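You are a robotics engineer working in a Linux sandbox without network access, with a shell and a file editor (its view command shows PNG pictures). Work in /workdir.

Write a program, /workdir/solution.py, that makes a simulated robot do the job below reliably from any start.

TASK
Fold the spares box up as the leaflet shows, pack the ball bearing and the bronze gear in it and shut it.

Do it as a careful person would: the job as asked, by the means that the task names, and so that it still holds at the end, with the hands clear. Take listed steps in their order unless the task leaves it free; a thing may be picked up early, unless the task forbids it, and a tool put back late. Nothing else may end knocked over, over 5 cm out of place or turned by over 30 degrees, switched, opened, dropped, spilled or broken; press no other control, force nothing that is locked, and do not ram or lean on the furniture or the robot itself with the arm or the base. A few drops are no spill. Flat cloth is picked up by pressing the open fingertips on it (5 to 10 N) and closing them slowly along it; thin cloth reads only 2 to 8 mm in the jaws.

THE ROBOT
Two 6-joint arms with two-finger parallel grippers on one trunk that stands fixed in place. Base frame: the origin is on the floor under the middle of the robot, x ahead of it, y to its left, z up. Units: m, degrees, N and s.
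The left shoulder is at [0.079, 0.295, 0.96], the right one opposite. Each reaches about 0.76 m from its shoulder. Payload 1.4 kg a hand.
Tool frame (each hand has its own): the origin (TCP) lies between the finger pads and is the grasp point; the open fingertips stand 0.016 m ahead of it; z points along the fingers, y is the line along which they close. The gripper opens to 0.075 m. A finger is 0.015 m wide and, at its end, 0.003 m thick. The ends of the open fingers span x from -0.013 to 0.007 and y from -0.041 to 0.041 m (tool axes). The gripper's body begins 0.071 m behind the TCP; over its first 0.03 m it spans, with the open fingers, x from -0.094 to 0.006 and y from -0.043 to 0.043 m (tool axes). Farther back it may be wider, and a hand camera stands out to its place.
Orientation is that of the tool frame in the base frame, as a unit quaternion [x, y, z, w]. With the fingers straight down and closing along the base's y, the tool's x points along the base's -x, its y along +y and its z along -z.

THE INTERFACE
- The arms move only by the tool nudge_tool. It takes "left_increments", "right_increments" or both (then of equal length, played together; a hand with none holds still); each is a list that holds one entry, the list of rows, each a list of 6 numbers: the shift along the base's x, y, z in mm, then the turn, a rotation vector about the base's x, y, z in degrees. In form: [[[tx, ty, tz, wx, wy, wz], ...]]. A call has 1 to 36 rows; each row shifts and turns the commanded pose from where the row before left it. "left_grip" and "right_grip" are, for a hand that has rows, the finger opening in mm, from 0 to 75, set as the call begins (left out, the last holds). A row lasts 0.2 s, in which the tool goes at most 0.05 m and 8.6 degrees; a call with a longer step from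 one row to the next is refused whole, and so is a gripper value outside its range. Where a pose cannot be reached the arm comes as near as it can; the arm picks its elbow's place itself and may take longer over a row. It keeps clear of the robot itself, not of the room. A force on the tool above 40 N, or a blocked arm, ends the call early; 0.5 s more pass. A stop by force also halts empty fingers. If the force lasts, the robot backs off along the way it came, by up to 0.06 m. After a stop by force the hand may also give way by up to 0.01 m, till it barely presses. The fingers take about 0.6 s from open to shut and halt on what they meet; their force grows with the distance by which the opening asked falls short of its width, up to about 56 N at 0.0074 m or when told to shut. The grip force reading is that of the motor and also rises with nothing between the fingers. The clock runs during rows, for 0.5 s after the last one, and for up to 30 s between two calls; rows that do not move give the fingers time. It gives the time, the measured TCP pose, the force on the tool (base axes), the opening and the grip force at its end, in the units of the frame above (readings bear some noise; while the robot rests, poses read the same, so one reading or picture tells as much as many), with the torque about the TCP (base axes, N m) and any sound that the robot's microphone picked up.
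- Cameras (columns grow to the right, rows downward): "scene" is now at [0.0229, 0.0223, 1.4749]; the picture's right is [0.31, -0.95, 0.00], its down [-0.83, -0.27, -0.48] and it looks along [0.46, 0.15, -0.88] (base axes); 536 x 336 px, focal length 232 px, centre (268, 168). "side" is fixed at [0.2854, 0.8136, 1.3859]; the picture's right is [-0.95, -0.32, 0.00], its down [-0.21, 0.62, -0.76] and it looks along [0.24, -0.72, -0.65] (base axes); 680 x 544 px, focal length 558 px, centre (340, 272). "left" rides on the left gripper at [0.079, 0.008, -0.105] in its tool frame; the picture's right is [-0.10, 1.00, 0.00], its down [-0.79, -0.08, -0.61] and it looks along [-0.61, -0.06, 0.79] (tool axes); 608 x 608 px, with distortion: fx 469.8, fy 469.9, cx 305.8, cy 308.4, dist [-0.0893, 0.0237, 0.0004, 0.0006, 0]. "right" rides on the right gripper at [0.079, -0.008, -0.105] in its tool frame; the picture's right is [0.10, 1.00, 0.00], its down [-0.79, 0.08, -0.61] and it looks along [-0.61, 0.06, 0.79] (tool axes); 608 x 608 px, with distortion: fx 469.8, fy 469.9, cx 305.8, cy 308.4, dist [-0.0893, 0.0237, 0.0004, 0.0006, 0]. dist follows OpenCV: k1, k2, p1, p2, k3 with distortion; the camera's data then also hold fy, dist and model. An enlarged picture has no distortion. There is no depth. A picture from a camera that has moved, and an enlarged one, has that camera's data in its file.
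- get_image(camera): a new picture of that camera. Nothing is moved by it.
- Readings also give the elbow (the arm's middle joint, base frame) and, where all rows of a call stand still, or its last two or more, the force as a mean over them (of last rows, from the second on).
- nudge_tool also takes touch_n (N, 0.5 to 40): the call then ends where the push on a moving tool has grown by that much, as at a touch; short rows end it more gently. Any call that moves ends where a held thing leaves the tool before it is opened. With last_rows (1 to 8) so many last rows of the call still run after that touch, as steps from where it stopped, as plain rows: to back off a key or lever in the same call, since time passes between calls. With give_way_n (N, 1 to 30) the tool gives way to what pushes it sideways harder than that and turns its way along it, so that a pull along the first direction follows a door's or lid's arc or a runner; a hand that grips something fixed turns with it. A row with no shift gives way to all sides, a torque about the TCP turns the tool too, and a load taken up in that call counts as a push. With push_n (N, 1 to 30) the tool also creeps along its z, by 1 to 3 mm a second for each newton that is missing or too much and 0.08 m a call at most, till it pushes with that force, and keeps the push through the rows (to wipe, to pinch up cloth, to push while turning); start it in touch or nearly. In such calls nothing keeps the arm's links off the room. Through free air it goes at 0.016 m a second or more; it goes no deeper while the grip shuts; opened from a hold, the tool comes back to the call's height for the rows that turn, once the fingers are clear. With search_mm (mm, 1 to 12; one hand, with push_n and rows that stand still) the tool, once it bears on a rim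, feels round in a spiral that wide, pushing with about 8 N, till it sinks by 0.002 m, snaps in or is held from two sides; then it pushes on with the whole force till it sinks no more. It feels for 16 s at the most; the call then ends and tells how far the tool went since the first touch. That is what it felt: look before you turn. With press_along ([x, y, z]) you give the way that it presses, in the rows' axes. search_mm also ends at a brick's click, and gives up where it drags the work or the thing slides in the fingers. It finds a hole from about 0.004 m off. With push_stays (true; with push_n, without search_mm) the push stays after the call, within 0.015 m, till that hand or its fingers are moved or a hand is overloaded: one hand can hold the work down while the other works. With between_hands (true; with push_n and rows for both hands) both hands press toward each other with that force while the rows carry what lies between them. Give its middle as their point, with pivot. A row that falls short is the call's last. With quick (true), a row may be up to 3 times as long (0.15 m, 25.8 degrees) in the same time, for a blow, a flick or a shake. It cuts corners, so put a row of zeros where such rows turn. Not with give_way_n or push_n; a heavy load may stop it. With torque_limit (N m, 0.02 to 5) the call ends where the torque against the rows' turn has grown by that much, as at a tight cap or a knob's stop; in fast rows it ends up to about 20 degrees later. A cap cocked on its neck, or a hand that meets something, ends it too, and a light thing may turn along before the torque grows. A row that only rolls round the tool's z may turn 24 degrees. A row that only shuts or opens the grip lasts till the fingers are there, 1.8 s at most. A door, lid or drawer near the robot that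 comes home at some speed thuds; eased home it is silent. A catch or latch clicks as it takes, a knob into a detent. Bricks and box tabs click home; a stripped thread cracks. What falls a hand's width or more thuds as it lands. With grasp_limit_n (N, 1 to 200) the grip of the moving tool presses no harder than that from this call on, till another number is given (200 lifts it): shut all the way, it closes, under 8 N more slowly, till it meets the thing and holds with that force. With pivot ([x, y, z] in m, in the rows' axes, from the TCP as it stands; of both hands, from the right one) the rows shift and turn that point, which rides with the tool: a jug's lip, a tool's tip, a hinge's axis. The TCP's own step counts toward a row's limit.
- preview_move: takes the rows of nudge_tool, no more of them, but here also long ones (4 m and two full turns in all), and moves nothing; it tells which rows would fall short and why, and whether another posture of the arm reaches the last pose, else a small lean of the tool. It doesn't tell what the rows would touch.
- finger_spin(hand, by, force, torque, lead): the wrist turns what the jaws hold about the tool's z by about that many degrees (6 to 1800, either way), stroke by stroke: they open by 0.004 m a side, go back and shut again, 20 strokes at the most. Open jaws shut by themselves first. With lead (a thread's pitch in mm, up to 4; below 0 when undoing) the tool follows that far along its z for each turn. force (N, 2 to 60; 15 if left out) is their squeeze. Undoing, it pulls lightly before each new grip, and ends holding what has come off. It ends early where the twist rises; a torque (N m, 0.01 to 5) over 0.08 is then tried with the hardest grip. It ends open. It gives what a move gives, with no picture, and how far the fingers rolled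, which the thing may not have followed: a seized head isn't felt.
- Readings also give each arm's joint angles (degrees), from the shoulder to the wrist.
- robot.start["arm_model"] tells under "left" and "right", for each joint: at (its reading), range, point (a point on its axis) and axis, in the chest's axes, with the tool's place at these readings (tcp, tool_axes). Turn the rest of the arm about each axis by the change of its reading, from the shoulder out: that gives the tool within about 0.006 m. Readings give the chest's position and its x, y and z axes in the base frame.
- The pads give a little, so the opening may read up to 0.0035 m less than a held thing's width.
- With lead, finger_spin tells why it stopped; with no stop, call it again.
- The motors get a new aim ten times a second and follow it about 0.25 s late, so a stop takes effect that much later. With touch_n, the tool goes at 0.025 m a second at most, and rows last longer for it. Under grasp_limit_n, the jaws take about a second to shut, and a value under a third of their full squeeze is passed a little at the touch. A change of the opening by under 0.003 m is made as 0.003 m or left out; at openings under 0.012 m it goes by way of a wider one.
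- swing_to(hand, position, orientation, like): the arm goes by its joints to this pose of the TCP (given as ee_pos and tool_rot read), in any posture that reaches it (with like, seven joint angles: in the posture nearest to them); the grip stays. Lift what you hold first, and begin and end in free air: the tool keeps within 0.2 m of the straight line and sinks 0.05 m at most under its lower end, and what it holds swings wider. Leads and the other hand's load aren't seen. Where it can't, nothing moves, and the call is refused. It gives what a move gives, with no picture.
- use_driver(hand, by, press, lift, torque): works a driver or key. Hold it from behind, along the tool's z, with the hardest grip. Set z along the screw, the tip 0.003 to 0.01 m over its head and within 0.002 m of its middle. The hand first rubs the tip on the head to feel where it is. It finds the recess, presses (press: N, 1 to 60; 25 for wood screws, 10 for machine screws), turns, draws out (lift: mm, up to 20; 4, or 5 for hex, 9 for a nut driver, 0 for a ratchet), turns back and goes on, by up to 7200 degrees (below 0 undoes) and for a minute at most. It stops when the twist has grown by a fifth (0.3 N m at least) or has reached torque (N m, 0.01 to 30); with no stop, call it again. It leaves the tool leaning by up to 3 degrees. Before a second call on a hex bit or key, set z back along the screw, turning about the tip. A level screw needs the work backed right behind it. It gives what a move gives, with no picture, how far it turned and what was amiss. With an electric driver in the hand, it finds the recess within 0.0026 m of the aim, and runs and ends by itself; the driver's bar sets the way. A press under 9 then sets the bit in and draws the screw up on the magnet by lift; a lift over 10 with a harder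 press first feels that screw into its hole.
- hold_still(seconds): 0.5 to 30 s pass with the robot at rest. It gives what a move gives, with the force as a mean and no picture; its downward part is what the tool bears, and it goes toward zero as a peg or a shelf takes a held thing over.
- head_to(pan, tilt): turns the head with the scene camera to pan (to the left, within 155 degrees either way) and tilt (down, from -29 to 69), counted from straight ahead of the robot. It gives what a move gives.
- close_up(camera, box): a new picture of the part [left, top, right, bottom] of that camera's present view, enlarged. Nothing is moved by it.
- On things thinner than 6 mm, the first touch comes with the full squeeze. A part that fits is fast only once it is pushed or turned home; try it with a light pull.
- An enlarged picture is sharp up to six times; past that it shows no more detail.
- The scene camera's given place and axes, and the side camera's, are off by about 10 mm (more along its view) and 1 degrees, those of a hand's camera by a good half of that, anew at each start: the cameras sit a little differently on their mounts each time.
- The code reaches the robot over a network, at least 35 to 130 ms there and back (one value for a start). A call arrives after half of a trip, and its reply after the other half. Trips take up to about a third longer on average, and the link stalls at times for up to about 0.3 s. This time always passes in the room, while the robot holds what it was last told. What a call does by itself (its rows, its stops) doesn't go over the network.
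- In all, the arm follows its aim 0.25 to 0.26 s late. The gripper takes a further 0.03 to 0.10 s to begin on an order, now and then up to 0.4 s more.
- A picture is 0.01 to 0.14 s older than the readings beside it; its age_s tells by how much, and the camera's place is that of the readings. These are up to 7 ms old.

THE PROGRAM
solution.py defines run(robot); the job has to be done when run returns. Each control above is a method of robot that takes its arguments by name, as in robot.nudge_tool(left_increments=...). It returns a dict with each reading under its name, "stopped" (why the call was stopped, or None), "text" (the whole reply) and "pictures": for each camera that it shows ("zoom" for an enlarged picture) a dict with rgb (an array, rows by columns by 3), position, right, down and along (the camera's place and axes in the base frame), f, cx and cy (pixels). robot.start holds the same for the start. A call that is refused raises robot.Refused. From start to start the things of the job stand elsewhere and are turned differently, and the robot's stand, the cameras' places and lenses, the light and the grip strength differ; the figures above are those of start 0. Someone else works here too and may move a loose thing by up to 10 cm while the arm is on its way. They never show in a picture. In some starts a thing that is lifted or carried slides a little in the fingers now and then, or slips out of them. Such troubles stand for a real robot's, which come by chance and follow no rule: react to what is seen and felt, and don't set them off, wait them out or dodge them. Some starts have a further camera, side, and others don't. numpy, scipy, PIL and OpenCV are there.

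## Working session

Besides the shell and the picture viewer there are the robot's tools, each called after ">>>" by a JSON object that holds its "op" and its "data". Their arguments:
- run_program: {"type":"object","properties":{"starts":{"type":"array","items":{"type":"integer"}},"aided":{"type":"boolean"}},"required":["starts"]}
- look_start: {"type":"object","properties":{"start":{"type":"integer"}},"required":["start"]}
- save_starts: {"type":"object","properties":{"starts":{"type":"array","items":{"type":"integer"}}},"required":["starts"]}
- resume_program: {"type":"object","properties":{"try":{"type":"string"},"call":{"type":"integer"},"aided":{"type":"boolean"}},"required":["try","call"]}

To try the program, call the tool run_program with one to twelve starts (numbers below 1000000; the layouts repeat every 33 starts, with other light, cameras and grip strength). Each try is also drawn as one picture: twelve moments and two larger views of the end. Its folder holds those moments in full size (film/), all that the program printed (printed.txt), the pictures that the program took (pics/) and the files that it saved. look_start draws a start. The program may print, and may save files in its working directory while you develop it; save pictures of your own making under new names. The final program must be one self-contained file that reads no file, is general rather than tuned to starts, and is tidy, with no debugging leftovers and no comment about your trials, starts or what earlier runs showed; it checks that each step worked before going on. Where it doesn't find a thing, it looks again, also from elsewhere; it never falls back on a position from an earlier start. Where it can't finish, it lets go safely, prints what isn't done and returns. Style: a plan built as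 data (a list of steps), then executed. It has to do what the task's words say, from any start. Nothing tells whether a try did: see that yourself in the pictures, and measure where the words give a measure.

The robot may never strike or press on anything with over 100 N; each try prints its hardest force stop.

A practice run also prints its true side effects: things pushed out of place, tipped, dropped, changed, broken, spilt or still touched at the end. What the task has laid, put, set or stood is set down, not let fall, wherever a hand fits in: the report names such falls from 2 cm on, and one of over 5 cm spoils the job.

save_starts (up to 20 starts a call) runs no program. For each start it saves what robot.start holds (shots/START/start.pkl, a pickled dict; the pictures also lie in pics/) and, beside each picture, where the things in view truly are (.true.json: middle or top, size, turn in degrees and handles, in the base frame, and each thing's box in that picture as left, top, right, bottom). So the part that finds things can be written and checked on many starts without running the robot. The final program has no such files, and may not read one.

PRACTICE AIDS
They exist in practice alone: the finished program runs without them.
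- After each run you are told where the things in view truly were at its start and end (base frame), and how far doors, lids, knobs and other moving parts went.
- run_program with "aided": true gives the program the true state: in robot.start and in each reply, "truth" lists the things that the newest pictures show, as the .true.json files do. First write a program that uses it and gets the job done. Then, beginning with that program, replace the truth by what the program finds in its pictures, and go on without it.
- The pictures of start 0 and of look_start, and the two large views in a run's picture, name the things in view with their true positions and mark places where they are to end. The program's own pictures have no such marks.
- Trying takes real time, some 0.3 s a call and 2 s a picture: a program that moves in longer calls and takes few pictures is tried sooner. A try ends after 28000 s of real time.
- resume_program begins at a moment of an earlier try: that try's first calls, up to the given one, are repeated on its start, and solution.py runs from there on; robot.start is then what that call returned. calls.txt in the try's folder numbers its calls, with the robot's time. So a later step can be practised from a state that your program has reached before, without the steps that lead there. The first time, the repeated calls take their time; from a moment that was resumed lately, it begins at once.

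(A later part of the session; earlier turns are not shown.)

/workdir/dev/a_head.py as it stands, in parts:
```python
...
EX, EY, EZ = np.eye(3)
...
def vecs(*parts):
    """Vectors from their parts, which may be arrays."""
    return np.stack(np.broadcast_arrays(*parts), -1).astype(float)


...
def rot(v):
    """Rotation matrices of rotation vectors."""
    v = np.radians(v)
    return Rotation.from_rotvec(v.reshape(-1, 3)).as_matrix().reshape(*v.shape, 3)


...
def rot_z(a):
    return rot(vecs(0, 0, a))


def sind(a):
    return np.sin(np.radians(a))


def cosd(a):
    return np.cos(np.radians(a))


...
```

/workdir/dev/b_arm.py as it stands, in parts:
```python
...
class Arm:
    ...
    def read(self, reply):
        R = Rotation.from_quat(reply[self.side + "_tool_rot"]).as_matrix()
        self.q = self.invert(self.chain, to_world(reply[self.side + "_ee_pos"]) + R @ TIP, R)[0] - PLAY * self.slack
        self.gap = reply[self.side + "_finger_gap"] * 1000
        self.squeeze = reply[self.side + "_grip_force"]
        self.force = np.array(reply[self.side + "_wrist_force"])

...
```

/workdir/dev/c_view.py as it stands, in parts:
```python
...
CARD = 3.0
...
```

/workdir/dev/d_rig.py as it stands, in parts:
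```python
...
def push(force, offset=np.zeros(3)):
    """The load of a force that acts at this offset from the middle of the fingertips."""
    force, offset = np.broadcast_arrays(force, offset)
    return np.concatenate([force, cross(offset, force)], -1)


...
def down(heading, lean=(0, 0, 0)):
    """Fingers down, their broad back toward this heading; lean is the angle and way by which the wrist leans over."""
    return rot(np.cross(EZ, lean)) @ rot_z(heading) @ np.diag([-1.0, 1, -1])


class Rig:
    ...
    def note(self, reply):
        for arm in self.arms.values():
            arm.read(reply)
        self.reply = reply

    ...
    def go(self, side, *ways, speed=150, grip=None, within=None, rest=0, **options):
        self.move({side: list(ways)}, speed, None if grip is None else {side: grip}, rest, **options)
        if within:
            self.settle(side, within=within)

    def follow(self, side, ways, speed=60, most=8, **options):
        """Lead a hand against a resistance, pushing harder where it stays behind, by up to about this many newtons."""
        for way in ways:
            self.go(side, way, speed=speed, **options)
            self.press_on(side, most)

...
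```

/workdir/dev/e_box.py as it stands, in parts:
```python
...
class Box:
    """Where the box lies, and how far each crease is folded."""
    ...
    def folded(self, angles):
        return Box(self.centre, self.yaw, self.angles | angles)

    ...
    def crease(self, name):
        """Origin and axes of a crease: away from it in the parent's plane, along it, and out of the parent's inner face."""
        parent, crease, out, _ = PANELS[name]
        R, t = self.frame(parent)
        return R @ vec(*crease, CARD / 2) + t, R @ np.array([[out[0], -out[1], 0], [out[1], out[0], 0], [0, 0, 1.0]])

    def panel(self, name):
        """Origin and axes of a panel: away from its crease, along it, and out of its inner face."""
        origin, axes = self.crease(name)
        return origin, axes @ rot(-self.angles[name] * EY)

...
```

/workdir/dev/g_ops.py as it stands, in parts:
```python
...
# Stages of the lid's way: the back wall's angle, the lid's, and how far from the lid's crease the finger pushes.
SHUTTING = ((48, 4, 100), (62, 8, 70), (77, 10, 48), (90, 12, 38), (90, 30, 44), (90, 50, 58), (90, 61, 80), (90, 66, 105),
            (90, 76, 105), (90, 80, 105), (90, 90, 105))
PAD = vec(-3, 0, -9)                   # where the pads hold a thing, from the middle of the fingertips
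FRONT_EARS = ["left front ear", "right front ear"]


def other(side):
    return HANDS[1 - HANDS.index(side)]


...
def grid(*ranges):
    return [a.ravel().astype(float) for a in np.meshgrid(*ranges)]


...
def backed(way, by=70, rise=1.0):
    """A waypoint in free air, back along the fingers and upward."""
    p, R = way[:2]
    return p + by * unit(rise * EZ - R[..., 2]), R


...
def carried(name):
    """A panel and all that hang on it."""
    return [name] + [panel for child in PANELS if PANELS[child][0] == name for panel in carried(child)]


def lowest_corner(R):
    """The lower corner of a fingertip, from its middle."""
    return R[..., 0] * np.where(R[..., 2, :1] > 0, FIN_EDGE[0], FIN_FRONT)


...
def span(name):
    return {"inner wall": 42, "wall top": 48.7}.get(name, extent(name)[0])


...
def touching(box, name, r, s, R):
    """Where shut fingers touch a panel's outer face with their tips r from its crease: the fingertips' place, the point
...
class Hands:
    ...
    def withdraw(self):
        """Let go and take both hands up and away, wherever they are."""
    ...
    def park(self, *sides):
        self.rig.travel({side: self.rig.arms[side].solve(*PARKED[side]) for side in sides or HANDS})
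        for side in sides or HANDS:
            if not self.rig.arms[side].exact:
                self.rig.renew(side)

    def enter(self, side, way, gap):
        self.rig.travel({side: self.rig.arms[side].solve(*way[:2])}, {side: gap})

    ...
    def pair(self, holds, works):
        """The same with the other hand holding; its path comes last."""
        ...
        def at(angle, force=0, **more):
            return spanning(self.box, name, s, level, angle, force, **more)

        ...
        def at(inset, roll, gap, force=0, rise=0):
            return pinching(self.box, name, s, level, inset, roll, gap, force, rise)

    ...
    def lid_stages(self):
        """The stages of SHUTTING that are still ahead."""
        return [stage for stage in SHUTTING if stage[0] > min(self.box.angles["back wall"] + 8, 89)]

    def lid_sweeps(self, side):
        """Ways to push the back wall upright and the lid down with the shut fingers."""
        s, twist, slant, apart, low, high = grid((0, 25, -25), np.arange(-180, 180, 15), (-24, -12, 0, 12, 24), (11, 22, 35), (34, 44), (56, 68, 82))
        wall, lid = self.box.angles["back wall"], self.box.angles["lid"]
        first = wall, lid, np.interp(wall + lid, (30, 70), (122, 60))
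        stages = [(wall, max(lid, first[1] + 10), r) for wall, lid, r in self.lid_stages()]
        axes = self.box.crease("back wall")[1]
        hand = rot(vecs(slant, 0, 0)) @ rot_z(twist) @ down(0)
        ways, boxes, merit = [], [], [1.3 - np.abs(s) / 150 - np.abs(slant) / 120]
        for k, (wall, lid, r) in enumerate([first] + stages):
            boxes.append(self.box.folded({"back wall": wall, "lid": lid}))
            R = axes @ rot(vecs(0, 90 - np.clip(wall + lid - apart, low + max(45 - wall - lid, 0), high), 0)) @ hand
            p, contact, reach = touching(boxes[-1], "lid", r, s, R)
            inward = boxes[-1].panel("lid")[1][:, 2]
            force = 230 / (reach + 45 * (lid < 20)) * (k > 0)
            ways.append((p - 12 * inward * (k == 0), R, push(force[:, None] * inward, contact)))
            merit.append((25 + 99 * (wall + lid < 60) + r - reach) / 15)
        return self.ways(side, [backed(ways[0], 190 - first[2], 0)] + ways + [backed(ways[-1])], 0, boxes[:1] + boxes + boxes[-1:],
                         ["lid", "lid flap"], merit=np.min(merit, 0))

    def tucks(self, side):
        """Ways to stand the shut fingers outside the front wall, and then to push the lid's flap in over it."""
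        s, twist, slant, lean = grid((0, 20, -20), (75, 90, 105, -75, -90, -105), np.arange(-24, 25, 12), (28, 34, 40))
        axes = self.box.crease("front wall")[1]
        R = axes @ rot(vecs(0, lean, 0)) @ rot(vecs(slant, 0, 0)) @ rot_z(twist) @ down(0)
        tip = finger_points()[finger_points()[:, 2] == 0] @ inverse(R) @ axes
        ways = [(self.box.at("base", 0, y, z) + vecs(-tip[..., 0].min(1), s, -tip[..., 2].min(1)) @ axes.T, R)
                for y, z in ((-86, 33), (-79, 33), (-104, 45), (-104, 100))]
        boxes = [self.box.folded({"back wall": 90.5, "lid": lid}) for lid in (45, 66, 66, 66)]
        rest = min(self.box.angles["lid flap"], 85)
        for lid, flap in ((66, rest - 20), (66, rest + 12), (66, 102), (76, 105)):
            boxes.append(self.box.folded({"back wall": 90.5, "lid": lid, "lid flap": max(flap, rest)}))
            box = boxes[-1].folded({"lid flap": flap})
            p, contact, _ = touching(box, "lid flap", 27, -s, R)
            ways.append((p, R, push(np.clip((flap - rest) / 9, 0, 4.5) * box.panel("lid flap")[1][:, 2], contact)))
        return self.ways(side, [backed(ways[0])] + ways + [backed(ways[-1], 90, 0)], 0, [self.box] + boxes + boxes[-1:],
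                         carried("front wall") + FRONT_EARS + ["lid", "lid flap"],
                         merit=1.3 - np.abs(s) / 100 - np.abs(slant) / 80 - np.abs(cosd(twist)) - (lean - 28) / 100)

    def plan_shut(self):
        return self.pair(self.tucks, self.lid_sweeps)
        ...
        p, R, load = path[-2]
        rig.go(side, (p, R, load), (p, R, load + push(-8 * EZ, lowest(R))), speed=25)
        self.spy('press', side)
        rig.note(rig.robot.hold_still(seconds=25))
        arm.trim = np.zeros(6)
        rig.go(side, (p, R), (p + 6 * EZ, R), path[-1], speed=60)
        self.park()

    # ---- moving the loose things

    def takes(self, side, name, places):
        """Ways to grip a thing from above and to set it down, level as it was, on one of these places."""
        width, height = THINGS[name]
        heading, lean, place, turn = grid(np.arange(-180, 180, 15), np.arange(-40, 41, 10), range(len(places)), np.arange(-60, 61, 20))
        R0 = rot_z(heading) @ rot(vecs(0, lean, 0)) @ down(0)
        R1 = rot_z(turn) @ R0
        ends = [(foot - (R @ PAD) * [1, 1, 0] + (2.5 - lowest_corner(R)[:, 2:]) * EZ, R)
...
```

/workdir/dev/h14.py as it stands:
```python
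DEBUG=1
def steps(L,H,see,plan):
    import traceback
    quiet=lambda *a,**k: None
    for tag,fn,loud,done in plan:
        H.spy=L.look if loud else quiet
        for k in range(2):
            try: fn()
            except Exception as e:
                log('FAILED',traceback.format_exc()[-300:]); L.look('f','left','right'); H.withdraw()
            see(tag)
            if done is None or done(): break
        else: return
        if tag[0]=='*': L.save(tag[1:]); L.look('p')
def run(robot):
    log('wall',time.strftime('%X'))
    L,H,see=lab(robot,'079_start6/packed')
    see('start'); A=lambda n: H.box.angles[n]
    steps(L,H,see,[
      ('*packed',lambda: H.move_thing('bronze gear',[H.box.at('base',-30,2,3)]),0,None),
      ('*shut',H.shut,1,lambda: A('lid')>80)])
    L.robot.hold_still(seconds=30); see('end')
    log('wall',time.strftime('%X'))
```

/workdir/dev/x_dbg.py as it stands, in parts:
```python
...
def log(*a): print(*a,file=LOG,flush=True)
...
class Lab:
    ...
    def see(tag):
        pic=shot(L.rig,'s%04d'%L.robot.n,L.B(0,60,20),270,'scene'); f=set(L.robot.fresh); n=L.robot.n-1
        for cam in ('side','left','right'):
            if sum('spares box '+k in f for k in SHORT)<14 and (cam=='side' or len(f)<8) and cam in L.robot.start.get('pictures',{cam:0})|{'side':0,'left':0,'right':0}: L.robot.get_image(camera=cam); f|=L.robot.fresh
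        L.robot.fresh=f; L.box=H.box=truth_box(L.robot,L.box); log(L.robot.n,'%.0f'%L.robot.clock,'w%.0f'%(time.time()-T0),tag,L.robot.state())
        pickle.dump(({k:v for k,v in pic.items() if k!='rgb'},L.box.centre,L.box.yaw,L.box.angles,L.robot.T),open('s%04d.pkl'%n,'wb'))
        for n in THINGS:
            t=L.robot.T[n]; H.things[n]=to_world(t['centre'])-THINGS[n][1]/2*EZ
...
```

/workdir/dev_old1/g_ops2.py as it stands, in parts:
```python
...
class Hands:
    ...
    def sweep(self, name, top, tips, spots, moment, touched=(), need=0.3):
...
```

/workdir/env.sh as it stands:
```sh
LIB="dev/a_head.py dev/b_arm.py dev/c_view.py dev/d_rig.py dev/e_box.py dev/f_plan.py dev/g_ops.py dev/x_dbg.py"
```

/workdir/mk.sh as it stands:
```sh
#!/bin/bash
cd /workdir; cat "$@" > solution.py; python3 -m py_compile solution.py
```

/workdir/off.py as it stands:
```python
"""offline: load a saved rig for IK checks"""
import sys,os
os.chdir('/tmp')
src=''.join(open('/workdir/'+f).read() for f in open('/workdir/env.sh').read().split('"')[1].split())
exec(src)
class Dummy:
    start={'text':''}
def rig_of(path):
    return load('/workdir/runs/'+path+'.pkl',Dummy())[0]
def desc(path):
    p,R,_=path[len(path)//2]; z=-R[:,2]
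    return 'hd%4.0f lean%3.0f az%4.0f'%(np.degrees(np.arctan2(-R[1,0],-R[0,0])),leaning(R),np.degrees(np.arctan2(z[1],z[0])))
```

```bash
cd /workdir
python3 - <<'E'
s=open('dev/g_ops.py').read()
s=s.replace('''SHUTTING = ((48, 4, 100), (62, 8, 70), (77, 10, 48), (90, 12, 38), (90, 30, 44), (90, 50, 58), (90, 61, 80), (90, 66, 105),
            (90, 76, 105), (90, 80, 105), (90, 90, 105))
''','''SHUTTING = ((48, 4, 100), (62, 8, 70), (77, 10, 48), (90, 12, 38), (90, 30, 44), (90, 48, 58), (90, 58, 74), (90, 64, 88))
TUCK_GAP = 41                          # opening of the jaws that straddle the crease of the lid's flap
''')
a=s.index('    def lid_sweeps(self'); b=s.index('    # ---- moving the loose things')
new='''    def lid_sweeps(self, side):
        """Ways to push the back wall upright and the lid over with the shut fingers, and then to stand them behind the box."""
        s, twist, slant, apart, low, high = grid((0, 25, -25), np.arange(-180, 180, 15), (-24, -12, 0, 12, 24), (11, 22, 35), (34, 44), (56, 68, 80))
        wall, lid = self.box.angles["back wall"], self.box.angles["lid"]
        first = wall, lid, np.interp(wall + lid, (30, 70), (122, 60))
        stages = [(wall, max(lid, min(first[1] + 10, 64)), r) for wall, lid, r in self.lid_stages()]
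        axes = self.box.crease("back wall")[1]
        hand = rot(vecs(slant, 0, 0)) @ rot_z(twist) @ down(0)
        ways, boxes, merit = [], [], [1.3 - np.abs(s) / 150 - np.abs(slant) / 120]
        for k, (wall, lid, r) in enumerate([first] + stages):
            boxes.append(self.box.folded({"back wall": wall, "lid": lid}))
            R = axes @ rot(vecs(0, 90 - np.clip(wall + lid - apart, low + max(45 - wall - lid, 0), high), 0)) @ hand
            p, contact, reach = touching(boxes[-1], "lid", r, s, R)
            inward = boxes[-1].panel("lid")[1][:, 2]
            force = 230 / (reach + 45 * (lid < 20)) * (k > 0)
            ways.append((p - 12 * inward * (k == 0), R, push(force[:, None] * inward, contact)))
            merit.append((25 + 99 * (wall + lid < 60) + r - reach) / 15)
        post = touching(boxes[-1], "back wall", 0, s, R)[0]
        post -= (post[:, 2:] + lowest_corner(R)[:, 2:]) * EZ + axes[:, 0]
        ways += [(p - 12 * inward, R), (post + 14 * axes[:, 0] + 68 * EZ, R), (post + 9 * axes[:, 0] + 3 * EZ, R),
                 (post, R, push(-14 * EZ, lowest_corner(R)))]
        return self.ways(side, [backed(ways[0], 190 - first[2], 0)] + ways + [(post + 25 * axes[:, 0] + 70 * EZ, R)], 0,
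                         boxes[:1] + boxes + boxes[-1:] * 5, carried("back wall") + BACK_EARS, merit=np.min(merit, 0))

    def tucks(self, side):
        """Ways to stand the open jaws against the front wall, and then to hold the lid down with the inner finger
        while the outer one pushes the flap in."""
        s, twist, slant, lean = grid((0, 18, -18), (80, 90, 100, -80, -90, -100), np.arange(-24, 25, 8), (12, 16, 20))
        axes = self.box.crease("front wall")[1]
        R = axes @ rot(vecs(0, lean, 0)) @ rot(vecs(slant, 0, 0)) @ rot_z(twist) @ down(0)
        across = R[..., 1] * np.sign(R[..., 1] @ axes[:, 0])[:, None] * (TUCK_GAP + 1)
        inner = lowest_corner(R) - across / 2
        ways = [(self.box.at("base", 0, y, z) + np.outer(s, axes[:, 1]) - inner, R) for y, z in ((-90, 33), (-82, 33), (-112, 50), (-108, 124))]
        boxes = [self.box.folded({"back wall": 90.5, "lid": lid}) for lid in (45, 64, 64, 64)]
        rest = self.box.angles["lid flap"]
        for lid, flap, rise, downward, inward in ((64, 0, 14, 0, 0), (67, 0, 0, 2, 0), (67, 86, 0, 2, 3), (67, 108, 0, 1, 6),
                                                  (80, 107, 0, 3, 6), (80, 0, 0, 3, 0), (90, 0, 0, 6, 0)):
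            boxes.append(self.box.folded({"back wall": 90.5, "lid": lid, "lid flap": max(flap, rest, 90 * (lid > 70))}))
            origin, frame = boxes[-1].panel("lid")
            r = span("lid") + 1.5 - across @ frame[:, 0] + (across @ frame[:, 2] - 1.5) * cosd(flap) / sind(flap) if flap else 128
            ways.append((origin + vecs(r, -s, -CARD / 2 - rise) @ frame.T - inner, R,
                         push(downward * frame[:, 2], inner) + push(-inward * frame[:, 0], inner + across)))
        return self.ways(side, [backed(ways[0])] + ways + [backed(ways[-1])], TUCK_GAP, [self.box] + boxes + boxes[-1:],
                         carried("front wall") + FRONT_EARS + ["lid", "lid flap"],
                         merit=1.3 - np.abs(s) / 100 - np.abs(slant) / 80 - np.abs(cosd(twist)) - np.abs(lean - 16) / 80)

    def plan_shut(self):
        return self.pair(self.tucks, self.lid_sweeps)

    def shut(self):
        score, side, path, _, tuck = self.plan_shut()
        log('shut', side, '%.2f' % score, desc(path[1:2]), desc(path[-2:-1]), desc(tuck))
        rig, helper, arm = self.rig, other(side), self.rig.arms[other(side)]
        *sweep, off, above, behind, post, away = path
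        over, landed, half, tucked, lowered, loosed, home, clear = tuck[5:]
        self.enter(helper, tuck[0], TUCK_GAP)
        rig.go(helper, tuck[1], within=2)
        rig.go(helper, tuck[2], speed=20)
        self.enter(side, sweep[0], 0)
        rig.go(side, sweep[1], within=2.5)
        for way in sweep[2:] + sweep[-1:]:
            rig.follow(side, [way], most=2, speed=60)
            self.spy('push', side, helper)
        rig.go(helper, *tuck[3:5], over, within=1.5)
        self.spy('over', side, helper)
        rig.follow(helper, [landed] * 2, most=2, speed=30)
        self.spy('landed', side, helper)
        rig.arms[side].trim = np.zeros(6)
        rig.go(side, off, above, behind, within=1.5)
        rig.go(side, (post[0] + 2 * EZ, post[1]), post, speed=15)
        self.spy('post', side, helper)
        for way in (half, tucked, tucked, tucked):
            rig.follow(helper, [way], most=4, speed=30)
            self.spy('tuck', side, helper)
        for way in [lowered] * 3:
            rig.follow(helper, [way], most=4, speed=30)
            self.spy('down', side, helper)
        arm.trim = np.zeros(6)
        rig.follow(helper, [loosed] * 2, most=2, speed=30)
        self.spy('loosed', side, helper)
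        rig.follow(helper, [home] * 2, most=3, speed=30)
        self.spy('home', side, helper)
        rig.go(side, post[:2], behind, away)
        self.park(side)
        rig.note(rig.robot.hold_still(seconds=25))
        arm.trim = np.zeros(6)
        rig.go(helper, home[:2], (home[0] + 8 * EZ, home[1]), clear, speed=60)
        self.park(helper)

'''
s=s[:a]+new+s[b:]
s=s.replace('FRONT_EARS = ["left front ear", "right front ear"]','FRONT_EARS = ["left front ear", "right front ear"]\nBACK_EARS = ["left back ear", "right back ear"]')
open('dev/g_ops.py','w').write(s)
E
cat /tmp/o2.py; cat > /tmp/o3.py <<'E'
exec(open('/workdir/off.py').read())
L=Lab(Dummy(),'079_start6/packed'); H=Hands(L.rig,L.box)
print(L.box.centre,L.box.yaw,L.box.angles)
import time
for c,y in [((422,-41),-10),((380,-30),-10),((460,-30),-10),((420,-20),0),((420,-60),-25),((440,-60),15),((420,0),0),((420,40),170),((420,20),190)]:
    H.box=Box(c,y,L.box.angles); t=time.time()
    sc,side,path,_,tuck=H.plan_shut(); print(c,y,'%.2f'%sc,side,*( [desc(path[1:2]),desc(path[-2:-1]),desc(tuck)] if path else []),'%.1fs'%(time.time()-t))
H.box=L.box
sc,side,path,_,tuck=H.plan_shut()
for w in path+tuck: print((w[0]-H.box.centre)@rot_z(H.box.yaw), w[2][:3]@rot_z(H.box.yaw))
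E
python3 /tmp/o3.py
```

```text
exec(open('/workdir/off.py').read())
import time
L=Lab(Dummy(),'079_start6/packed'); H=Hands(L.rig,L.box)
def show(tag,r):
    print(tag,'%.2f'%r[0],r[1],*([desc(r[2][1:2]),desc(r[2][-4:-3]),desc(r[4])] if r[2] else []),flush=True)
r=H.plan_shut(); show('',r)
for p,R,l in r[2]+r[4]: print('   ',rot_z(H.box.yaw).T@(p-H.box.centre),desc([(p,R,l)]),l[:3])
A=L.box.angles
for c,yaw in(((424,-42),-10),((420,-20),0),((420,-60),-25),((440,-60),15),((380,-30),-10),((460,-30),-10)):
    H.box=Box(c,yaw,A); show('%s %s'%(c,yaw),H.plan_shut())
[421.8 -41.4   0. ] -10.046097992540606 {'base': 0.0, 'front wall': 89.4, 'wall top': 92.7, 'inner wall': 86.4, 'back wall': 33.5, 'lid': 0.2, 'lid flap': 62.7, 'right side': 89.5, 'right front ear': 89.6, 'right back ear': 95.8, 'right lid wing': 97.4, 'left side': 89.5, 'left front ear': 89.6, 'left back ear': 92.7, 'left lid wing': 93.6}
(422, -41) -10 1.11 left hd  45 lean 46 az  97 hd  50 lean 25 az 110 hd -10 lean 20 az-100 1.9s
(380, -30) -10 1.11 left hd  45 lean 46 az  97 hd  51 lean 16 az 131 hd -10 lean 20 az-100 1.8s
(460, -30) -10 1.12 left hd  45 lean 46 az  97 hd  51 lean 16 az 131 hd -10 lean 20 az-100 1.7s
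(420, -20) 0 1.11 left hd  55 lean 46 az 107 hd  61 lean 16 az 141 hd  -0 lean 20 az -90 1.7s
(420, -60) -25 0.97 left hd  48 lean 36 az  85 hd  50 lean 16 az 116 hd -25 lean 20 az-115 1.6s
(440, -60) 15 1.01 left hd  56 lean 46 az 122 hd  61 lean 16 az 156 hd  12 lean 21 az -97 1.8s
(420, 0) 0 1.11 left hd  55 lean 46 az 107 hd  60 lean 25 az 120 hd  -0 lean 20 az -90 1.8s
(420, 40) 170 1.10 right hd -51 lean 46 az-117 hd -56 lean 16 az-151 hd -10 lean 20 az  80 1.9s
(420, 20) 190 1.22 right hd -45 lean 46 az -97 hd -51 lean 16 az-131 hd  10 lean 20 az 100 1.5s
[-13.8 277.5 118.3] [0. 0. 0.]
[  1.5 226.7  67. ] [0. 0. 0.]
[  1.5 166.1 115.8] [ 0.  -1.3  0.8]
[  1.7 126.  105.7] [-0.  -1.8  0.6]
[ 1.7 96.3 92.9] [ 0.  -2.4  0.1]
[ 1.7 75.8 85.2] [ 0.  -2.6 -0.5]
[ 1.8 60.6 88.1] [ 0.  -4.1 -2.4]
[ 2.4 37.1 89.3] [ 0.  -2.5 -2.7]
[ 2.7 16.1 89.3] [-0.  -1.6 -2.5]
[ 2.8 -0.8 88.5] [ 0.  -1.1 -2.2]
[ 2.8  4.4 99.3] [0. 0. 0.]
[ 1.2 97.9 68.3] [0. 0. 0.]
[ 1.2 92.9  3.3] [0. 0. 0.]
[ 1.2 83.9  0.3] [  0.   0. -14.]
[  1.2 108.9  70.3] [0. 0. 0.]
[  -5.5 -121.9   94.8] [0. 0. 0.]
[  -5.5 -109.7   25.8] [0. 0. 0.]
[  -5.5 -101.7   25.8] [0. 0. 0.]
[  -5.5 -131.7   42.8] [0. 0. 0.]
[  -5.5 -127.7  116.8] [0. 0. 0.]
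[ -5.5 -52.4 108.4] [0. 0. 0.]
[ -5.5 -61.2  89.7] [-0.  -0.8 -1.8]
[ -5.5 -49.5  84.8] [-0.  2. -3.]
[ -5.5 -39.7  80.8] [ 0.   5.2 -3.2]
[ -5.5 -43.9  57.6] [ 0.   5.4 -3.9]
[ -5.5 -69.5  61.9] [-0.  -0.5 -3. ]
[ -5.5 -71.5  39.7] [-0.   0.1 -6. ]
[ -5.5 -83.7 108.6] [0. 0. 0.]
```

```bash
cd /workdir; python3 - <<'E'
s=open('dev/g_ops.py').read()
s=s.replace("(-112, 50), (-108, 124))]","(-112, 50), (-108, 138))]").replace("((64, 0, 14, 0, 0), (67, 0, 0, 2, 0)","((64, 0, 20, 0, 0), (67, 0, 0, 2, 0)").replace("(80, 0, 0, 3, 0), (90, 0, 0, 6, 0))","(80, 0, 3, 0, 0), (90, 0, 0, 6, 0))")
open('dev/g_ops.py','w').write(s)
s=open('dev/h14.py').read()
s=s.replace("see('start');","H.withdraw(); see('start');")
open('dev/h14.py','w').write(s)
E
. ./env.sh; ./mk.sh $LIB dev/h14.py; cat dev/c_view.py dev/b_arm.py
```

```text
# ---------------------------------------------------------------- pictures

class View:
    """A picture with its camera: place p and axes R (right, down, along) in the world."""

    def __init__(self, picture):
        self.rgb = np.asarray(picture["rgb"])
        self.p = to_world(picture["position"])
        self.R = Rotation.from_matrix(np.c_[picture["right"], picture["down"], picture["along"]]).as_matrix()
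        self.f = vec(picture["f"], picture.get("fy") or picture["f"])
        self.centre = vec(picture["cx"], picture["cy"])
        self.dist = np.array(picture["dist"] if picture.get("dist") is not None else [0] * 5, float)
        self.smooth = cv2.GaussianBlur(self.rgb.astype(np.float32), (0, 0), 0.7)

    def pixels(self, X):
        """Pixels of points in the camera's frame."""
        depth = np.maximum(X[..., 2], 1)
        x, y = X[..., 0] / depth, X[..., 1] / depth
        k1, k2, p1, p2, _ = self.dist
        r = np.minimum(x * x + y * y, 1.5)
        g = 1 + k1 * r + k2 * r * r
        x, y = x * g + 2 * p1 * x * y + p2 * (r + 2 * x * x), y * g + p1 * (r + 2 * y * y) + 2 * p2 * x * y
        return np.stack([x, y], -1) * self.f + self.centre

    def project(self, P):
        return self.pixels((P - self.p) @ self.R)

    def sample(self, uv, image=None):
        """Colours at these pixels; NaN outside the picture."""
        uv = np.clip(uv - 0.5, -50, 5000).astype(np.float32)
        return cv2.remap(self.smooth if image is None else image, uv[..., 0], uv[..., 1], cv2.INTER_LINEAR,
                         borderMode=cv2.BORDER_CONSTANT, borderValue=(np.nan,) * 4)


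def blueness(rgb):
    return (rgb[..., 2] - rgb[..., 0]) / (rgb.sum(-1) + 30)


# Outline of the flat blank's right half in the box's frame: x to the right side, y toward the lid.
CARD = 3.0
OUTLINE = [[(0, -170.2), (24, -170.2)], [(27, -173.2), (57, -173.2)], [(61, -170.2), (70.6, -170.2), (73.5, -122.5)],
           [(79.9, -90), (79.9, -130.8), (109.5, -130.8), (119.3, -111), (119.3, -74)], [(121.3, -73), (121.3, 73)],
           [(119.3, 74), (119.3, 104.9), (109.3, 124.9), (79.9, 124.9)],
           [(72, 127.6), (81.1, 130.1), (90.1, 137.8), (99.2, 150.4), (108.4, 168), (108.4, 242.7), (72, 256.2)],
           [(66, 264.5), (55.1, 299), (0, 299)]]


def outline_points(step=3.0):
    """Points on the top face's outline, and the direction of the outline at each."""
    points, ways = [], []
    for line in OUTLINE:
        for a, b in zip(np.array(line[:-1]), np.array(line[1:])):
            length, way = np.linalg.norm(b - a), unit(b - a)
            for t in np.linspace(2, length - 2, max(2, int(length / step))):
                x, y = a + t * way
                points += [(x, y, CARD), (-x, y, CARD)]
                ways += [(way[0], way[1], 0), (way[0], -way[1], 0)]
    return np.array(points), np.array(ways)


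def find_edges(view, X, ways, reach):
    """Card-to-table edges near the outline points X (camera frame): pixels, normals, which were found."""
    uv = view.pixels(X)
    along = view.pixels(X + ways) - uv
    normal = np.c_[-along[:, 1], along[:, 0]] / (np.linalg.norm(along, axis=1)[:, None] + 1e-9)
    steps = np.arange(-reach - 6, reach + 6.1, 0.5)
    rgb = view.sample(uv[:, None] + steps[None, :, None] * normal[:, None])
    blue, tint = rgb[..., 2] - rgb[..., 0], blueness(rgb)
    plausible = (tint[:, 6:-18] > 0.08) & (np.minimum(tint[:, 18:-6], tint[:, 24:]) < -0.04)
    drop = np.where(plausible, np.nan_to_num(blue[:, 10:-14] - blue[:, 14:-10]), 0)
    best = np.argmax(drop * (1 - 0.3 * np.abs(steps[12:-12]) / reach), 1)
    rows = np.arange(len(best))
    found = (drop[rows, best] > 10) & (X[:, 2] > 30) & (best > 0) & (best < drop.shape[1] - 1)
    shift = steps[12:-12][best]
    if reach <= 4:
        level = np.nan_to_num(blue - 0.5 * blue[rows, best + 5][:, None])
        away = np.where((level[:, :-1] > 0) & (level[:, 1:] <= 0), np.abs(steps[:-1] - shift[:, None]), 99)
        k = away.argmin(1)
        found &= away[rows, k] < 3
        shift = steps[k] + 0.5 * level[rows, k] / (level[rows, k] - level[rows, k + 1] + 1e-9)
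    return uv + shift[:, None] * normal, normal, found


def locate_camera(view, points, ways, about, reaches=(40, 30, 20, 12, 8, 4, 3, 3)):
    """Move the view's camera till the outline (world frame) lies on the edges. Gives the fit's covariance or None."""
    for reach in reaches:
        target, normal, found = find_edges(view, (points - view.p) @ view.R, ways @ view.R, reach)
        if found.sum() < 40:
            return None
        target, normal = target[found], normal[found]
        sigma = max(reach / 5, 0.5)
        for _ in range(4):
            X = (points[found] - view.p) @ view.R
            uv = view.pixels(X)
            miss = ((target - uv) * normal).sum(1)
            slope = np.stack([((view.pixels(X + 0.01 * e) - uv) * normal).sum(1) * 100 for e in np.eye(3)], 1)
            J = -np.c_[slope, np.radians(cross(X - about, slope))]
            weight = 1 / (sigma ** 2 + miss ** 2)
            H = J.T @ (J * weight[:, None]) + np.diag([1 / 10 ** 2] * 3 + [1 / 3 ** 2] * 3) * (10 if reach > 10 else 1)
            step = np.linalg.solve(H, J.T @ (weight * miss))
            pivot = view.p + view.R @ (about + step[:3])
            view.R = view.R @ rot(step[3:])
            view.p = pivot - view.R @ about
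    close = np.abs(miss) < 1.2
    return np.linalg.inv(H) if close.sum() >= 60 and close.mean() > 0.7 else None


def find_fingertips(views, expected):
    """The two fingertips' ends in pictures of one hand camera: what stays dark while the background changes."""
    bright = np.max([v.smooth.max(2) for v in views], 0)
    tips = []
    for u, v in expected.astype(int):
        patch = cv2.resize(bright[v - 50:v + 70, u - 55:u + 55], None, fx=4, fy=4, interpolation=cv2.INTER_LINEAR)
        finger, ground = np.percentile(patch[-120:], 12), np.percentile(patch[:80], 30)
        count, labels, stats, _ = cv2.connectedComponentsWithStats((patch < (finger + ground) / 2).astype(np.uint8))
        if count < 2:
            return None
        blob = labels == 1 + np.argmax(stats[1:, cv2.CC_STAT_AREA])
        top = np.flatnonzero(blob.sum(1) >= 6)[0]
        columns = np.flatnonzero(blob[min(top + 16, len(blob) - 1)])
        if top == 0 or not 25 < len(columns) < 70:
            return None
        tips.append((u - 55 + (columns.mean() + 0.5) / 4, v - 50 + top / 4))
    return np.array(tips)


# ---------------------------------------------------------------- arms

JOINTS = [0, 1, 3, 4, 5, 6]
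TIP = vec(0, 0, 16)                    # middle of the fingertips, in the tool frame
WRIST = vec(-44, 0, -182.3)            # where the last two joints' axes meet, from the fingertips
WRIST_LINK = 74.0
MOST_LAG = 95                          # a command much farther from the tool counts as a blocked arm
SENSE = {"left": vec(-1, 1, 1, 1, 1, -1), "right": vec(1, 1, 1, 1, -1, 1)}
MASSES = vec(0, 1.3, 1.0, 0.45, 0.4, 0.7)
# Balls (x, y, z, radius) that stand for the hand's body and camera in the tool's axes, and for the wrist in its own.
BODY_BALLS = np.array([(x, way * y, z, r) for way in (-1, 1) for x, y, z, r in
                       ((-95, 24, -83, 10), (0, 26, -78, 8), (-74, 40, -106, 8), (-20, 40, -106, 8))]
                      + [(-20, 0, -50, 12), (-44, 0, -105, 36), (-44, 0, -160, 28), (87, 0, -137, 14), (44, 0, -132, 9)], float)
WRIST_BALLS = np.array([(-8, 0, -8, 30), (25, 0, 0, 29), (73, 0, 3, 31), (68, 0, -23, 32), (4, 0, -65, 49)], float)
FOREARM_BALLS = np.array([(55, 26), (148, 27), (225, 45)], float)
RADII = np.r_[BODY_BALLS[:, 3], WRIST_BALLS[:, 3], FOREARM_BALLS[:, 1]]
STIFFNESS = vec(80, 80, 80, 10, 10, 10) * np.pi / 180 * 1000     # N mm per degree
SAG = vec(0, -0.15, -0.2, -0.05, -0.05, -0.08)                    # middle of the band in which friction holds a joint
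FRICTION = vec(0.58, 0.48, 0.45, 0.8, 0.93, 0.8)                  # half its width, which grows with the joint's load
FRICTION_PER_LOAD = vec(0, 0.115, 0.1, 0, 0, 0)
LINK_FLEX = 0.1                                                   # share of a joint's yielding that its link adds
PLAY = vec(0.16, 0.04, 0, 0.05, 0.1, 0.12)                        # how far a link trails its motor
# Error model: joint offsets, joint flex under weight, shift and tilt of the shoulder, shift and tilt of the camera.
ERROR_MEAN = np.r_[[0] * 6, 0, 0, 0.1, 0.6, 1.0, 0.5, 0, 0, 0, 0, -1.2, 0, [0] * 6]
ERROR_SIGMA = np.r_[1, 1, 1, 1.5, 2, 2, 0.01, 0.1, 0.2, 0.4, 0.4, 0.5, 12, 12, 6, 0.4, 0.4, 1.5, 5, 5, 5, 0.7, 0.7, 0.7]


class Arm:
    """Kinematics of one arm, the errors of its readings, and the state of its command."""

    def __init__(self, start, side):
        model = start["arm_model"][side]
        chest = to_world(start["chest position"])
        self.side = side
        self.q0 = np.array(model["at"])[JOINTS]
        self.limits = np.array(model["range"])[JOINTS]
        self.points = np.array(model["point"])[JOINTS] * 1000 + chest
        self.axes = unit(np.array(model["axis"])[JOINTS])
        self.spins = cross(np.eye(3), self.axes[:, None])
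        self.R0 = Rotation.from_matrix(np.array(model["tool_axes"]).T).as_matrix()
        self.tip0 = np.array(model["tcp"]) * 1000 + chest + self.R0 @ TIP
        view = View(start["pictures"][side])
        self.camera = self.R0.T @ (view.p - to_world(start[side + "_ee_pos"])) - TIP, self.R0.T @ view.R
        self.error = ERROR_MEAN.copy()
        self.sightings = []
        self.tips_seen = None
        self.sag = SAG.copy()
        self.slack = np.zeros(6)
        self.q = self.q0.copy()
        self.read(start)
        self.command = self.q.copy()
        self.wanted = self.q.copy()
        self.offset = np.zeros(6)
        self.trim = np.zeros(6)
        self.give = np.zeros(6)
        self.goal = None
        self.exact = True
        self.opening = self.gap

    def read(self, reply):
        R = Rotation.from_quat(reply[self.side + "_tool_rot"]).as_matrix()
        self.q = self.invert(self.chain, to_world(reply[self.side + "_ee_pos"]) + R @ TIP, R)[0] - PLAY * self.slack
        self.gap = reply[self.side + "_finger_gap"] * 1000
        self.squeeze = reply[self.side + "_grip_force"]
        self.force = np.array(reply[self.side + "_wrist_force"])

    def chain(self, q):
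        """Fingertip place, tool axes, joint axes and joint places for the joint angles q."""
        change = np.radians(q - self.q0)[..., None, None]
        turns = np.eye(3) + np.sin(change) * self.spins + (1 - np.cos(change)) * (self.spins @ self.spins)
        R, point = turns[..., 0, :, :], self.points[0]
        axes, points = np.empty((2, *q.shape, 3))
        for i, link in enumerate(np.diff(np.r_[self.points, [self.tip0]], axis=0)):
            if i:
                R = R @ turns[..., i, :, :]
            axes[..., i, :], points[..., i, :] = (R.reshape(-1, 3) @ self.axes[i]).reshape(R.shape[:-1]), point
            point = point + (R.reshape(-1, 3) @ link).reshape(R.shape[:-1])
        return point, (R.reshape(-1, 3) @ self.R0).reshape(R.shape), axes, points

    def weight_torque(self, q):
        p, R, axes, points = self.chain(q)
        centres = (points + np.roll(points, -1, -2)) / 2
        centres[..., 4, :], centres[..., 5, :] = points[..., 5, :], p + R @ [-35, 0, -100]
        beyond = np.triu(np.ones((6, 6))) * MASSES
        return dot(cross(beyond @ centres - beyond.sum(1)[:, None] * points, -0.00981 * EZ), axes)

    def true_chain(self, q, error=None, torque=None):
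        """As chain, but where the arm truly is when it reads q."""
        e = self.error if error is None else error
        torque = self.weight_torque(q) if torque is None else torque
        p, R, axes, points = self.chain(q + e[:6] + e[6:12] * torque)
        tilt, foot = rot(e[15:18]), self.points[0]
        return ((p - foot) @ tilt.T + foot + e[12:15], tilt @ R, axes @ tilt.T,
                (points - foot) @ tilt.T + foot + e[12:15])

    def pose(self):
        return self.true_chain(self.q)[:2]

    def plane_angles(self, p, R):
        """Joint angles in closed form, but for their zeros. Places in the arm's plane are complex: up + i out."""
        shoulder = self.points[1] - self.points[0]
        upper, fore = norm(np.diff(self.points[1:4], axis=0))
        wrist, fingers = p + R @ WRIST - self.points[0], R[..., 2]
        out = unit(wrist * [1, 1, 0])
        across = cross(EZ, out)
        pitch = np.arctan2(-dot(fingers, out), -fingers[..., 2]) + np.pi
        span = (wrist[..., 2] - shoulder[2] + 1j * (dot(wrist, out) - norm(shoulder[:2]))
                - WRIST_LINK * np.exp(1j * pitch))
        bend = np.arccos(np.clip((abs(span) ** 2 - upper ** 2 - fore ** 2) / (2 * upper * fore), -1, 1))
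        lift = np.angle(span) - np.angle(upper + fore * np.exp(1j * bend))
        pin = cross(across, fingers)
        return np.degrees(vecs(np.arctan2(out[..., 1], out[..., 0]), lift, bend, pitch - lift - bend,
                               np.arcsin(dot(fingers, across)), np.arctan2(-dot(pin, R[..., 1]), dot(pin, R[..., 0]))))

    def invert(self, chain, p, R, rounds=4):
        zeros = self.q0 - SENSE[self.side] * self.plane_angles(self.tip0, self.R0)
        aim_p, aim_R = p, R
        for _ in range(rounds):
            q = zeros + SENSE[self.side] * self.plane_angles(aim_p, aim_R)
            pq, Rq = chain(q)[:2]
            aim_p, aim_R = aim_p + p - pq, R @ inverse(Rq) @ aim_R
        return q, norm(p - pq)

    def margin(self, q):
        """How far a posture is from the joints' limits and from the stretched arm."""
        return np.minimum(np.minimum(q - self.limits[:, 0], self.limits[:, 1] - q).min(-1), q[..., 2] - 22)

    def solve(self, p, R, rounds=4):
        """Joint readings at which the hand truly has this pose."""
        return self.invert(self.true_chain, p, R, rounds)[0]

    def yielding(self, q, load):
        """How far the joints give way under a load (force, torque)."""
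        p, _, axes, points = self.chain(q)
        return (dot(cross(axes, p[..., None, :] - points), load[..., None, :3])
                + dot(axes, load[..., None, 3:])) / STIFFNESS

    def lag(self, q, ahead):
        """How far from the tool's centre a command lies that is so far ahead of the joints."""
        (p0, R0), (p1, R1) = self.chain(q)[:2], self.chain(q + ahead)[:2]
        return norm(p1 - p0 - (R1 - R0) @ TIP)

    def balls(self, p, R, _, points):
        """Centres of the balls that stand for the hand's body, its camera, the wrist and the forearm of a chain."""
        wrist, bend, elbow = p + R @ WRIST, points[..., 3, :], points[..., 2, :]
        across, link = unit(cross(EZ, wrist - points[..., 0, :])), unit(wrist - bend)
        return np.concatenate([p[..., None, :] + BODY_BALLS[:, :3] @ inverse(R),
                               wrist[..., None, :] + WRIST_BALLS[:, :3] @ np.stack([cross(link, across), across, link], -2),
                               bend[..., None, :] + FOREARM_BALLS[:, :1] * unit(elbow - bend)[..., None, :]], -2)

    def mount(self, error=None):
        e = self.error if error is None else error
        return self.camera[0] + e[18:21], rot(e[21:24]) @ self.camera[1]

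    def camera_pose(self, q, error=None, torque=None):
        p, R = self.true_chain(q, error, torque)[:2]
        offset, turn = self.mount(error)
        return p + R @ offset, R @ turn

    def joints_of(self, view):
        """The joint readings that belong to a picture of this arm's camera."""
        R = view.R @ self.camera[1].T
        return self.invert(self.chain, view.p - R @ self.camera[0], R)[0] - PLAY * self.slack

    def calibrate(self):
        """Fit the error model to the camera poses and fingertips seen so far."""
        torques = [self.weight_torque(q) for q, *_ in self.sightings]
        lever = self.camera[1].T @ -self.camera[0]

        def misses(e):
            out = [(e - ERROR_MEAN) / ERROR_SIGMA]
            for (q, p, R, weight), torque in zip(self.sightings, torques):
                pc, Rc = self.camera_pose(q, e, torque)
                out.append(weight @ np.r_[R.T @ (pc + Rc @ lever - p) - lever, rotvec(R.T @ Rc)])
            if self.tips_seen is not None:
                view, corners, pixels = self.tips_seen
                offset, turn = self.mount(e)
                out.append((view.pixels((corners - offset) @ turn) - pixels).ravel() / 0.6)
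            return np.concatenate(out)

        self.error = least_squares(misses, self.error, x_scale=ERROR_SIGMA, loss="soft_l1", f_scale=2.5, max_nfev=8).x

    def friction(self, q):
        return FRICTION + FRICTION_PER_LOAD * np.abs(self.weight_torque(q))

    def aim(self, q, load):
        """The command that brings the joints on to q through their friction and exerts a load (force, torque)."""
        give = self.yielding(q, load)
        step = q - self.wanted + LINK_FLEX * (give - self.give)
        share = 1 - np.exp(-np.abs(step) / (0.08 if load[2] > -8 else 0.3))
        self.offset += (self.sag + np.sign(step) * self.friction(q) - self.offset) * share
        self.slack += (np.sign(step) - self.slack) * share
        self.wanted, self.give = q, give
        ahead = self.offset + self.trim + give
        return q + ahead * min(1, MOST_LAG / (self.lag(q, ahead) + 1))

    def learn_sag(self):
        """After a free move: learn from how far the moving joints stayed behind their command."""
        self.offset = self.command - self.q
        surprise = self.offset - self.sag - np.sign(self.slack) * self.friction(self.q)
        self.sag += 0.12 * np.clip(surprise, -0.5, 0.5) * (np.abs(self.slack) > 0.95)
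        self.wanted = self.q.copy()

    def correct(self, q):
        """The command that takes up the last small way to q."""
        p, _, axes, points = self.chain(q)
        step = q - self.q
        way = np.sign(step) * (np.linalg.norm(cross(axes, p - points), axis=1) * np.radians(np.abs(step)) > 0.35)
        edge = self.sag + way * (self.friction(q) - 0.08)
        self.offset = self.command - self.q
        self.offset = np.where((edge - self.offset) * way > 0, edge, self.offset)
        self.slack = np.where(way != 0, way, self.slack)
        self.wanted = q
        return self.q + step * np.abs(way) + self.offset

    def row_to(self, command):
        (p0, R0), (p1, R1) = self.chain(self.command)[:2], self.chain(command)[:2]
        self.command = command
        return np.r_[p1 - R1 @ TIP - p0 + R0 @ TIP, rotvec(R1 @ R0.T)]
```

>>> {"op": "resume_program", "data": {"try": "079_start6", "call": 1322, "aided": true}}

```text
start 6: the program ran to its end; ended at 2878 s after 84 calls; force stops 0; side effects: spare gear on the floor; spare gear was dropped, not set down; picture: runs/081_start6/film.png
truly, at the start (base frame, m): spares box middle [0.448, 0.044, 0.741], turned -16.0 degrees; ball bearing middle [0.58, -0.178, 0.749], turned -97.0 degrees; spares box inside top [0.449, 0.046, 0.743], turned -16.0 degrees; bronze gear middle [0.361, -0.182, 0.748], turned 30.0 degrees; spares box left side middle [0.353, 0.072, 0.741], turned to 0.0 degrees (shut 90.0, open 0.0); spares box left back ear middle [0.382, 0.167, 0.741], turned to 0.0 degrees (shut 90.0, open 0.0); spares box inner wall middle [0.406, -0.101, 0.741], turned to 0.0 degrees (shut 90.0, open 0.0); spares box left front ear middle [0.325, -0.026, 0.741], turned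 to -0.0 degrees (shut 90.0, open 0.0); spares box wall top middle [0.413, -0.076, 0.741], turned to -0.0 degrees (shut 90.0, open 0.0); spares box front wall middle [0.42, -0.051, 0.741], turned to -0.0 degrees (shut 90.0, open 0.0); spares box back wall middle [0.477, 0.139, 0.741], turned to -0.0 degrees (shut 90.0, open 0.0); spares box left lid wing middle [0.419, 0.257, 0.741], turned to 0.0 degrees (shut 90.0, open 0.0); spares box right front ear middle [0.515, -0.082, 0.741], turned to -0.0 degrees (shut 90.0, open 0.0); spares box lid middle [0.503, 0.229, 0.741], turned to 0.0 degrees (shut 90.0, open 0.0); spares box right side middle [0.544, 0.016, 0.741], turned to 0.0 degrees (shut 90.0, open 0.0); spares box right back ear middle [0.571, 0.111, 0.741], turned to 0.0 degrees (shut 90.0, open 0.0)
truly, at the end (base frame, m): spares box middle [0.421, -0.039, 0.741], turned -9.0 degrees; spares box inside top [0.421, -0.038, 0.743], turned -9.0 degrees; spares box wall top middle [0.41, -0.112, 0.786], turned to 92.6 degrees (shut 90.0, open 0.0); spares box front wall middle [0.409, -0.115, 0.764], turned to 89.4 degrees (shut 90.0, open 0.0); spares box inner wall middle [0.41, -0.108, 0.764], turned to 86.5 degrees (shut 90.0, open 0.0); spares box lid flap middle [0.411, -0.104, 0.762], turned to 84.9 degrees (shut 90.0, open 0.0); priming bung middle [0.33, 0.605, 0.756], turned -90.0 degrees; pump vane middle [0.465, 0.568, 0.758], turned 0.0 degrees; spares box left side middle [0.345, -0.028, 0.764], turned to 89.6 degrees (shut 90.0, open 0.0); spares box left lid wing middle [0.351, -0.024, 0.766], turned to 93.5 degrees (shut 90.0, open 0.0); spares box lid middle [0.422, -0.033, 0.783], turned to 94.8 degrees (shut 90.0, open 0.0); spares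 box back wall middle [0.433, 0.037, 0.764], turned to 87.8 degrees (shut 90.0, open 0.0); black thumb nut middle [0.395, 0.635, 0.747], turned -90.0 degrees; spares box right lid wing middle [0.491, -0.045, 0.766], turned to 97.3 degrees (shut 90.0, open 0.0); spares box right side middle [0.497, -0.051, 0.764], turned to 89.6 degrees (shut 90.0, open 0.0); pump vane middle [0.54, 0.568, 0.758], turned 0.0 degrees
truly, parts that move: spares box left side turns from 90 (shut) to 0 (open) degrees: 0 at the start, 0 to 89.6 on the way, 89.6 at the end; spares box left back ear turns from 90 (shut) to 0 (open) degrees: 0 at the start, 0 to 95 on the way, 89.4 at the end; spares box inner wall turns from 90 (shut) to 0 (open) degrees: 0 at the start, 0 to 86.5 on the way, 86.5 at the end; spares box left front ear turns from 90 (shut) to 0 (open) degrees: -0 at the start, -0 to -0 on the way, -0 at the end; spares box wall top turns from 90 (shut) to 0 (open) degrees: -0 at the start, -0 to 92.7 on the way, 92.6 at the end; spares box front wall turns from 90 (shut) to 0 (open) degrees: -0 at the start, -0 to 89.4 on the way, 89.4 at the end; spares box back wall turns from 90 (shut) to 0 (open) degrees: -0 at the start, -0 to 90.8 on the way, 87.8 at the end; spares box left lid wing turns from 90 (shut) to 0 (open) degrees: 0 at the start, 0 to 93.6 on the way, 93.5 at the end
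```

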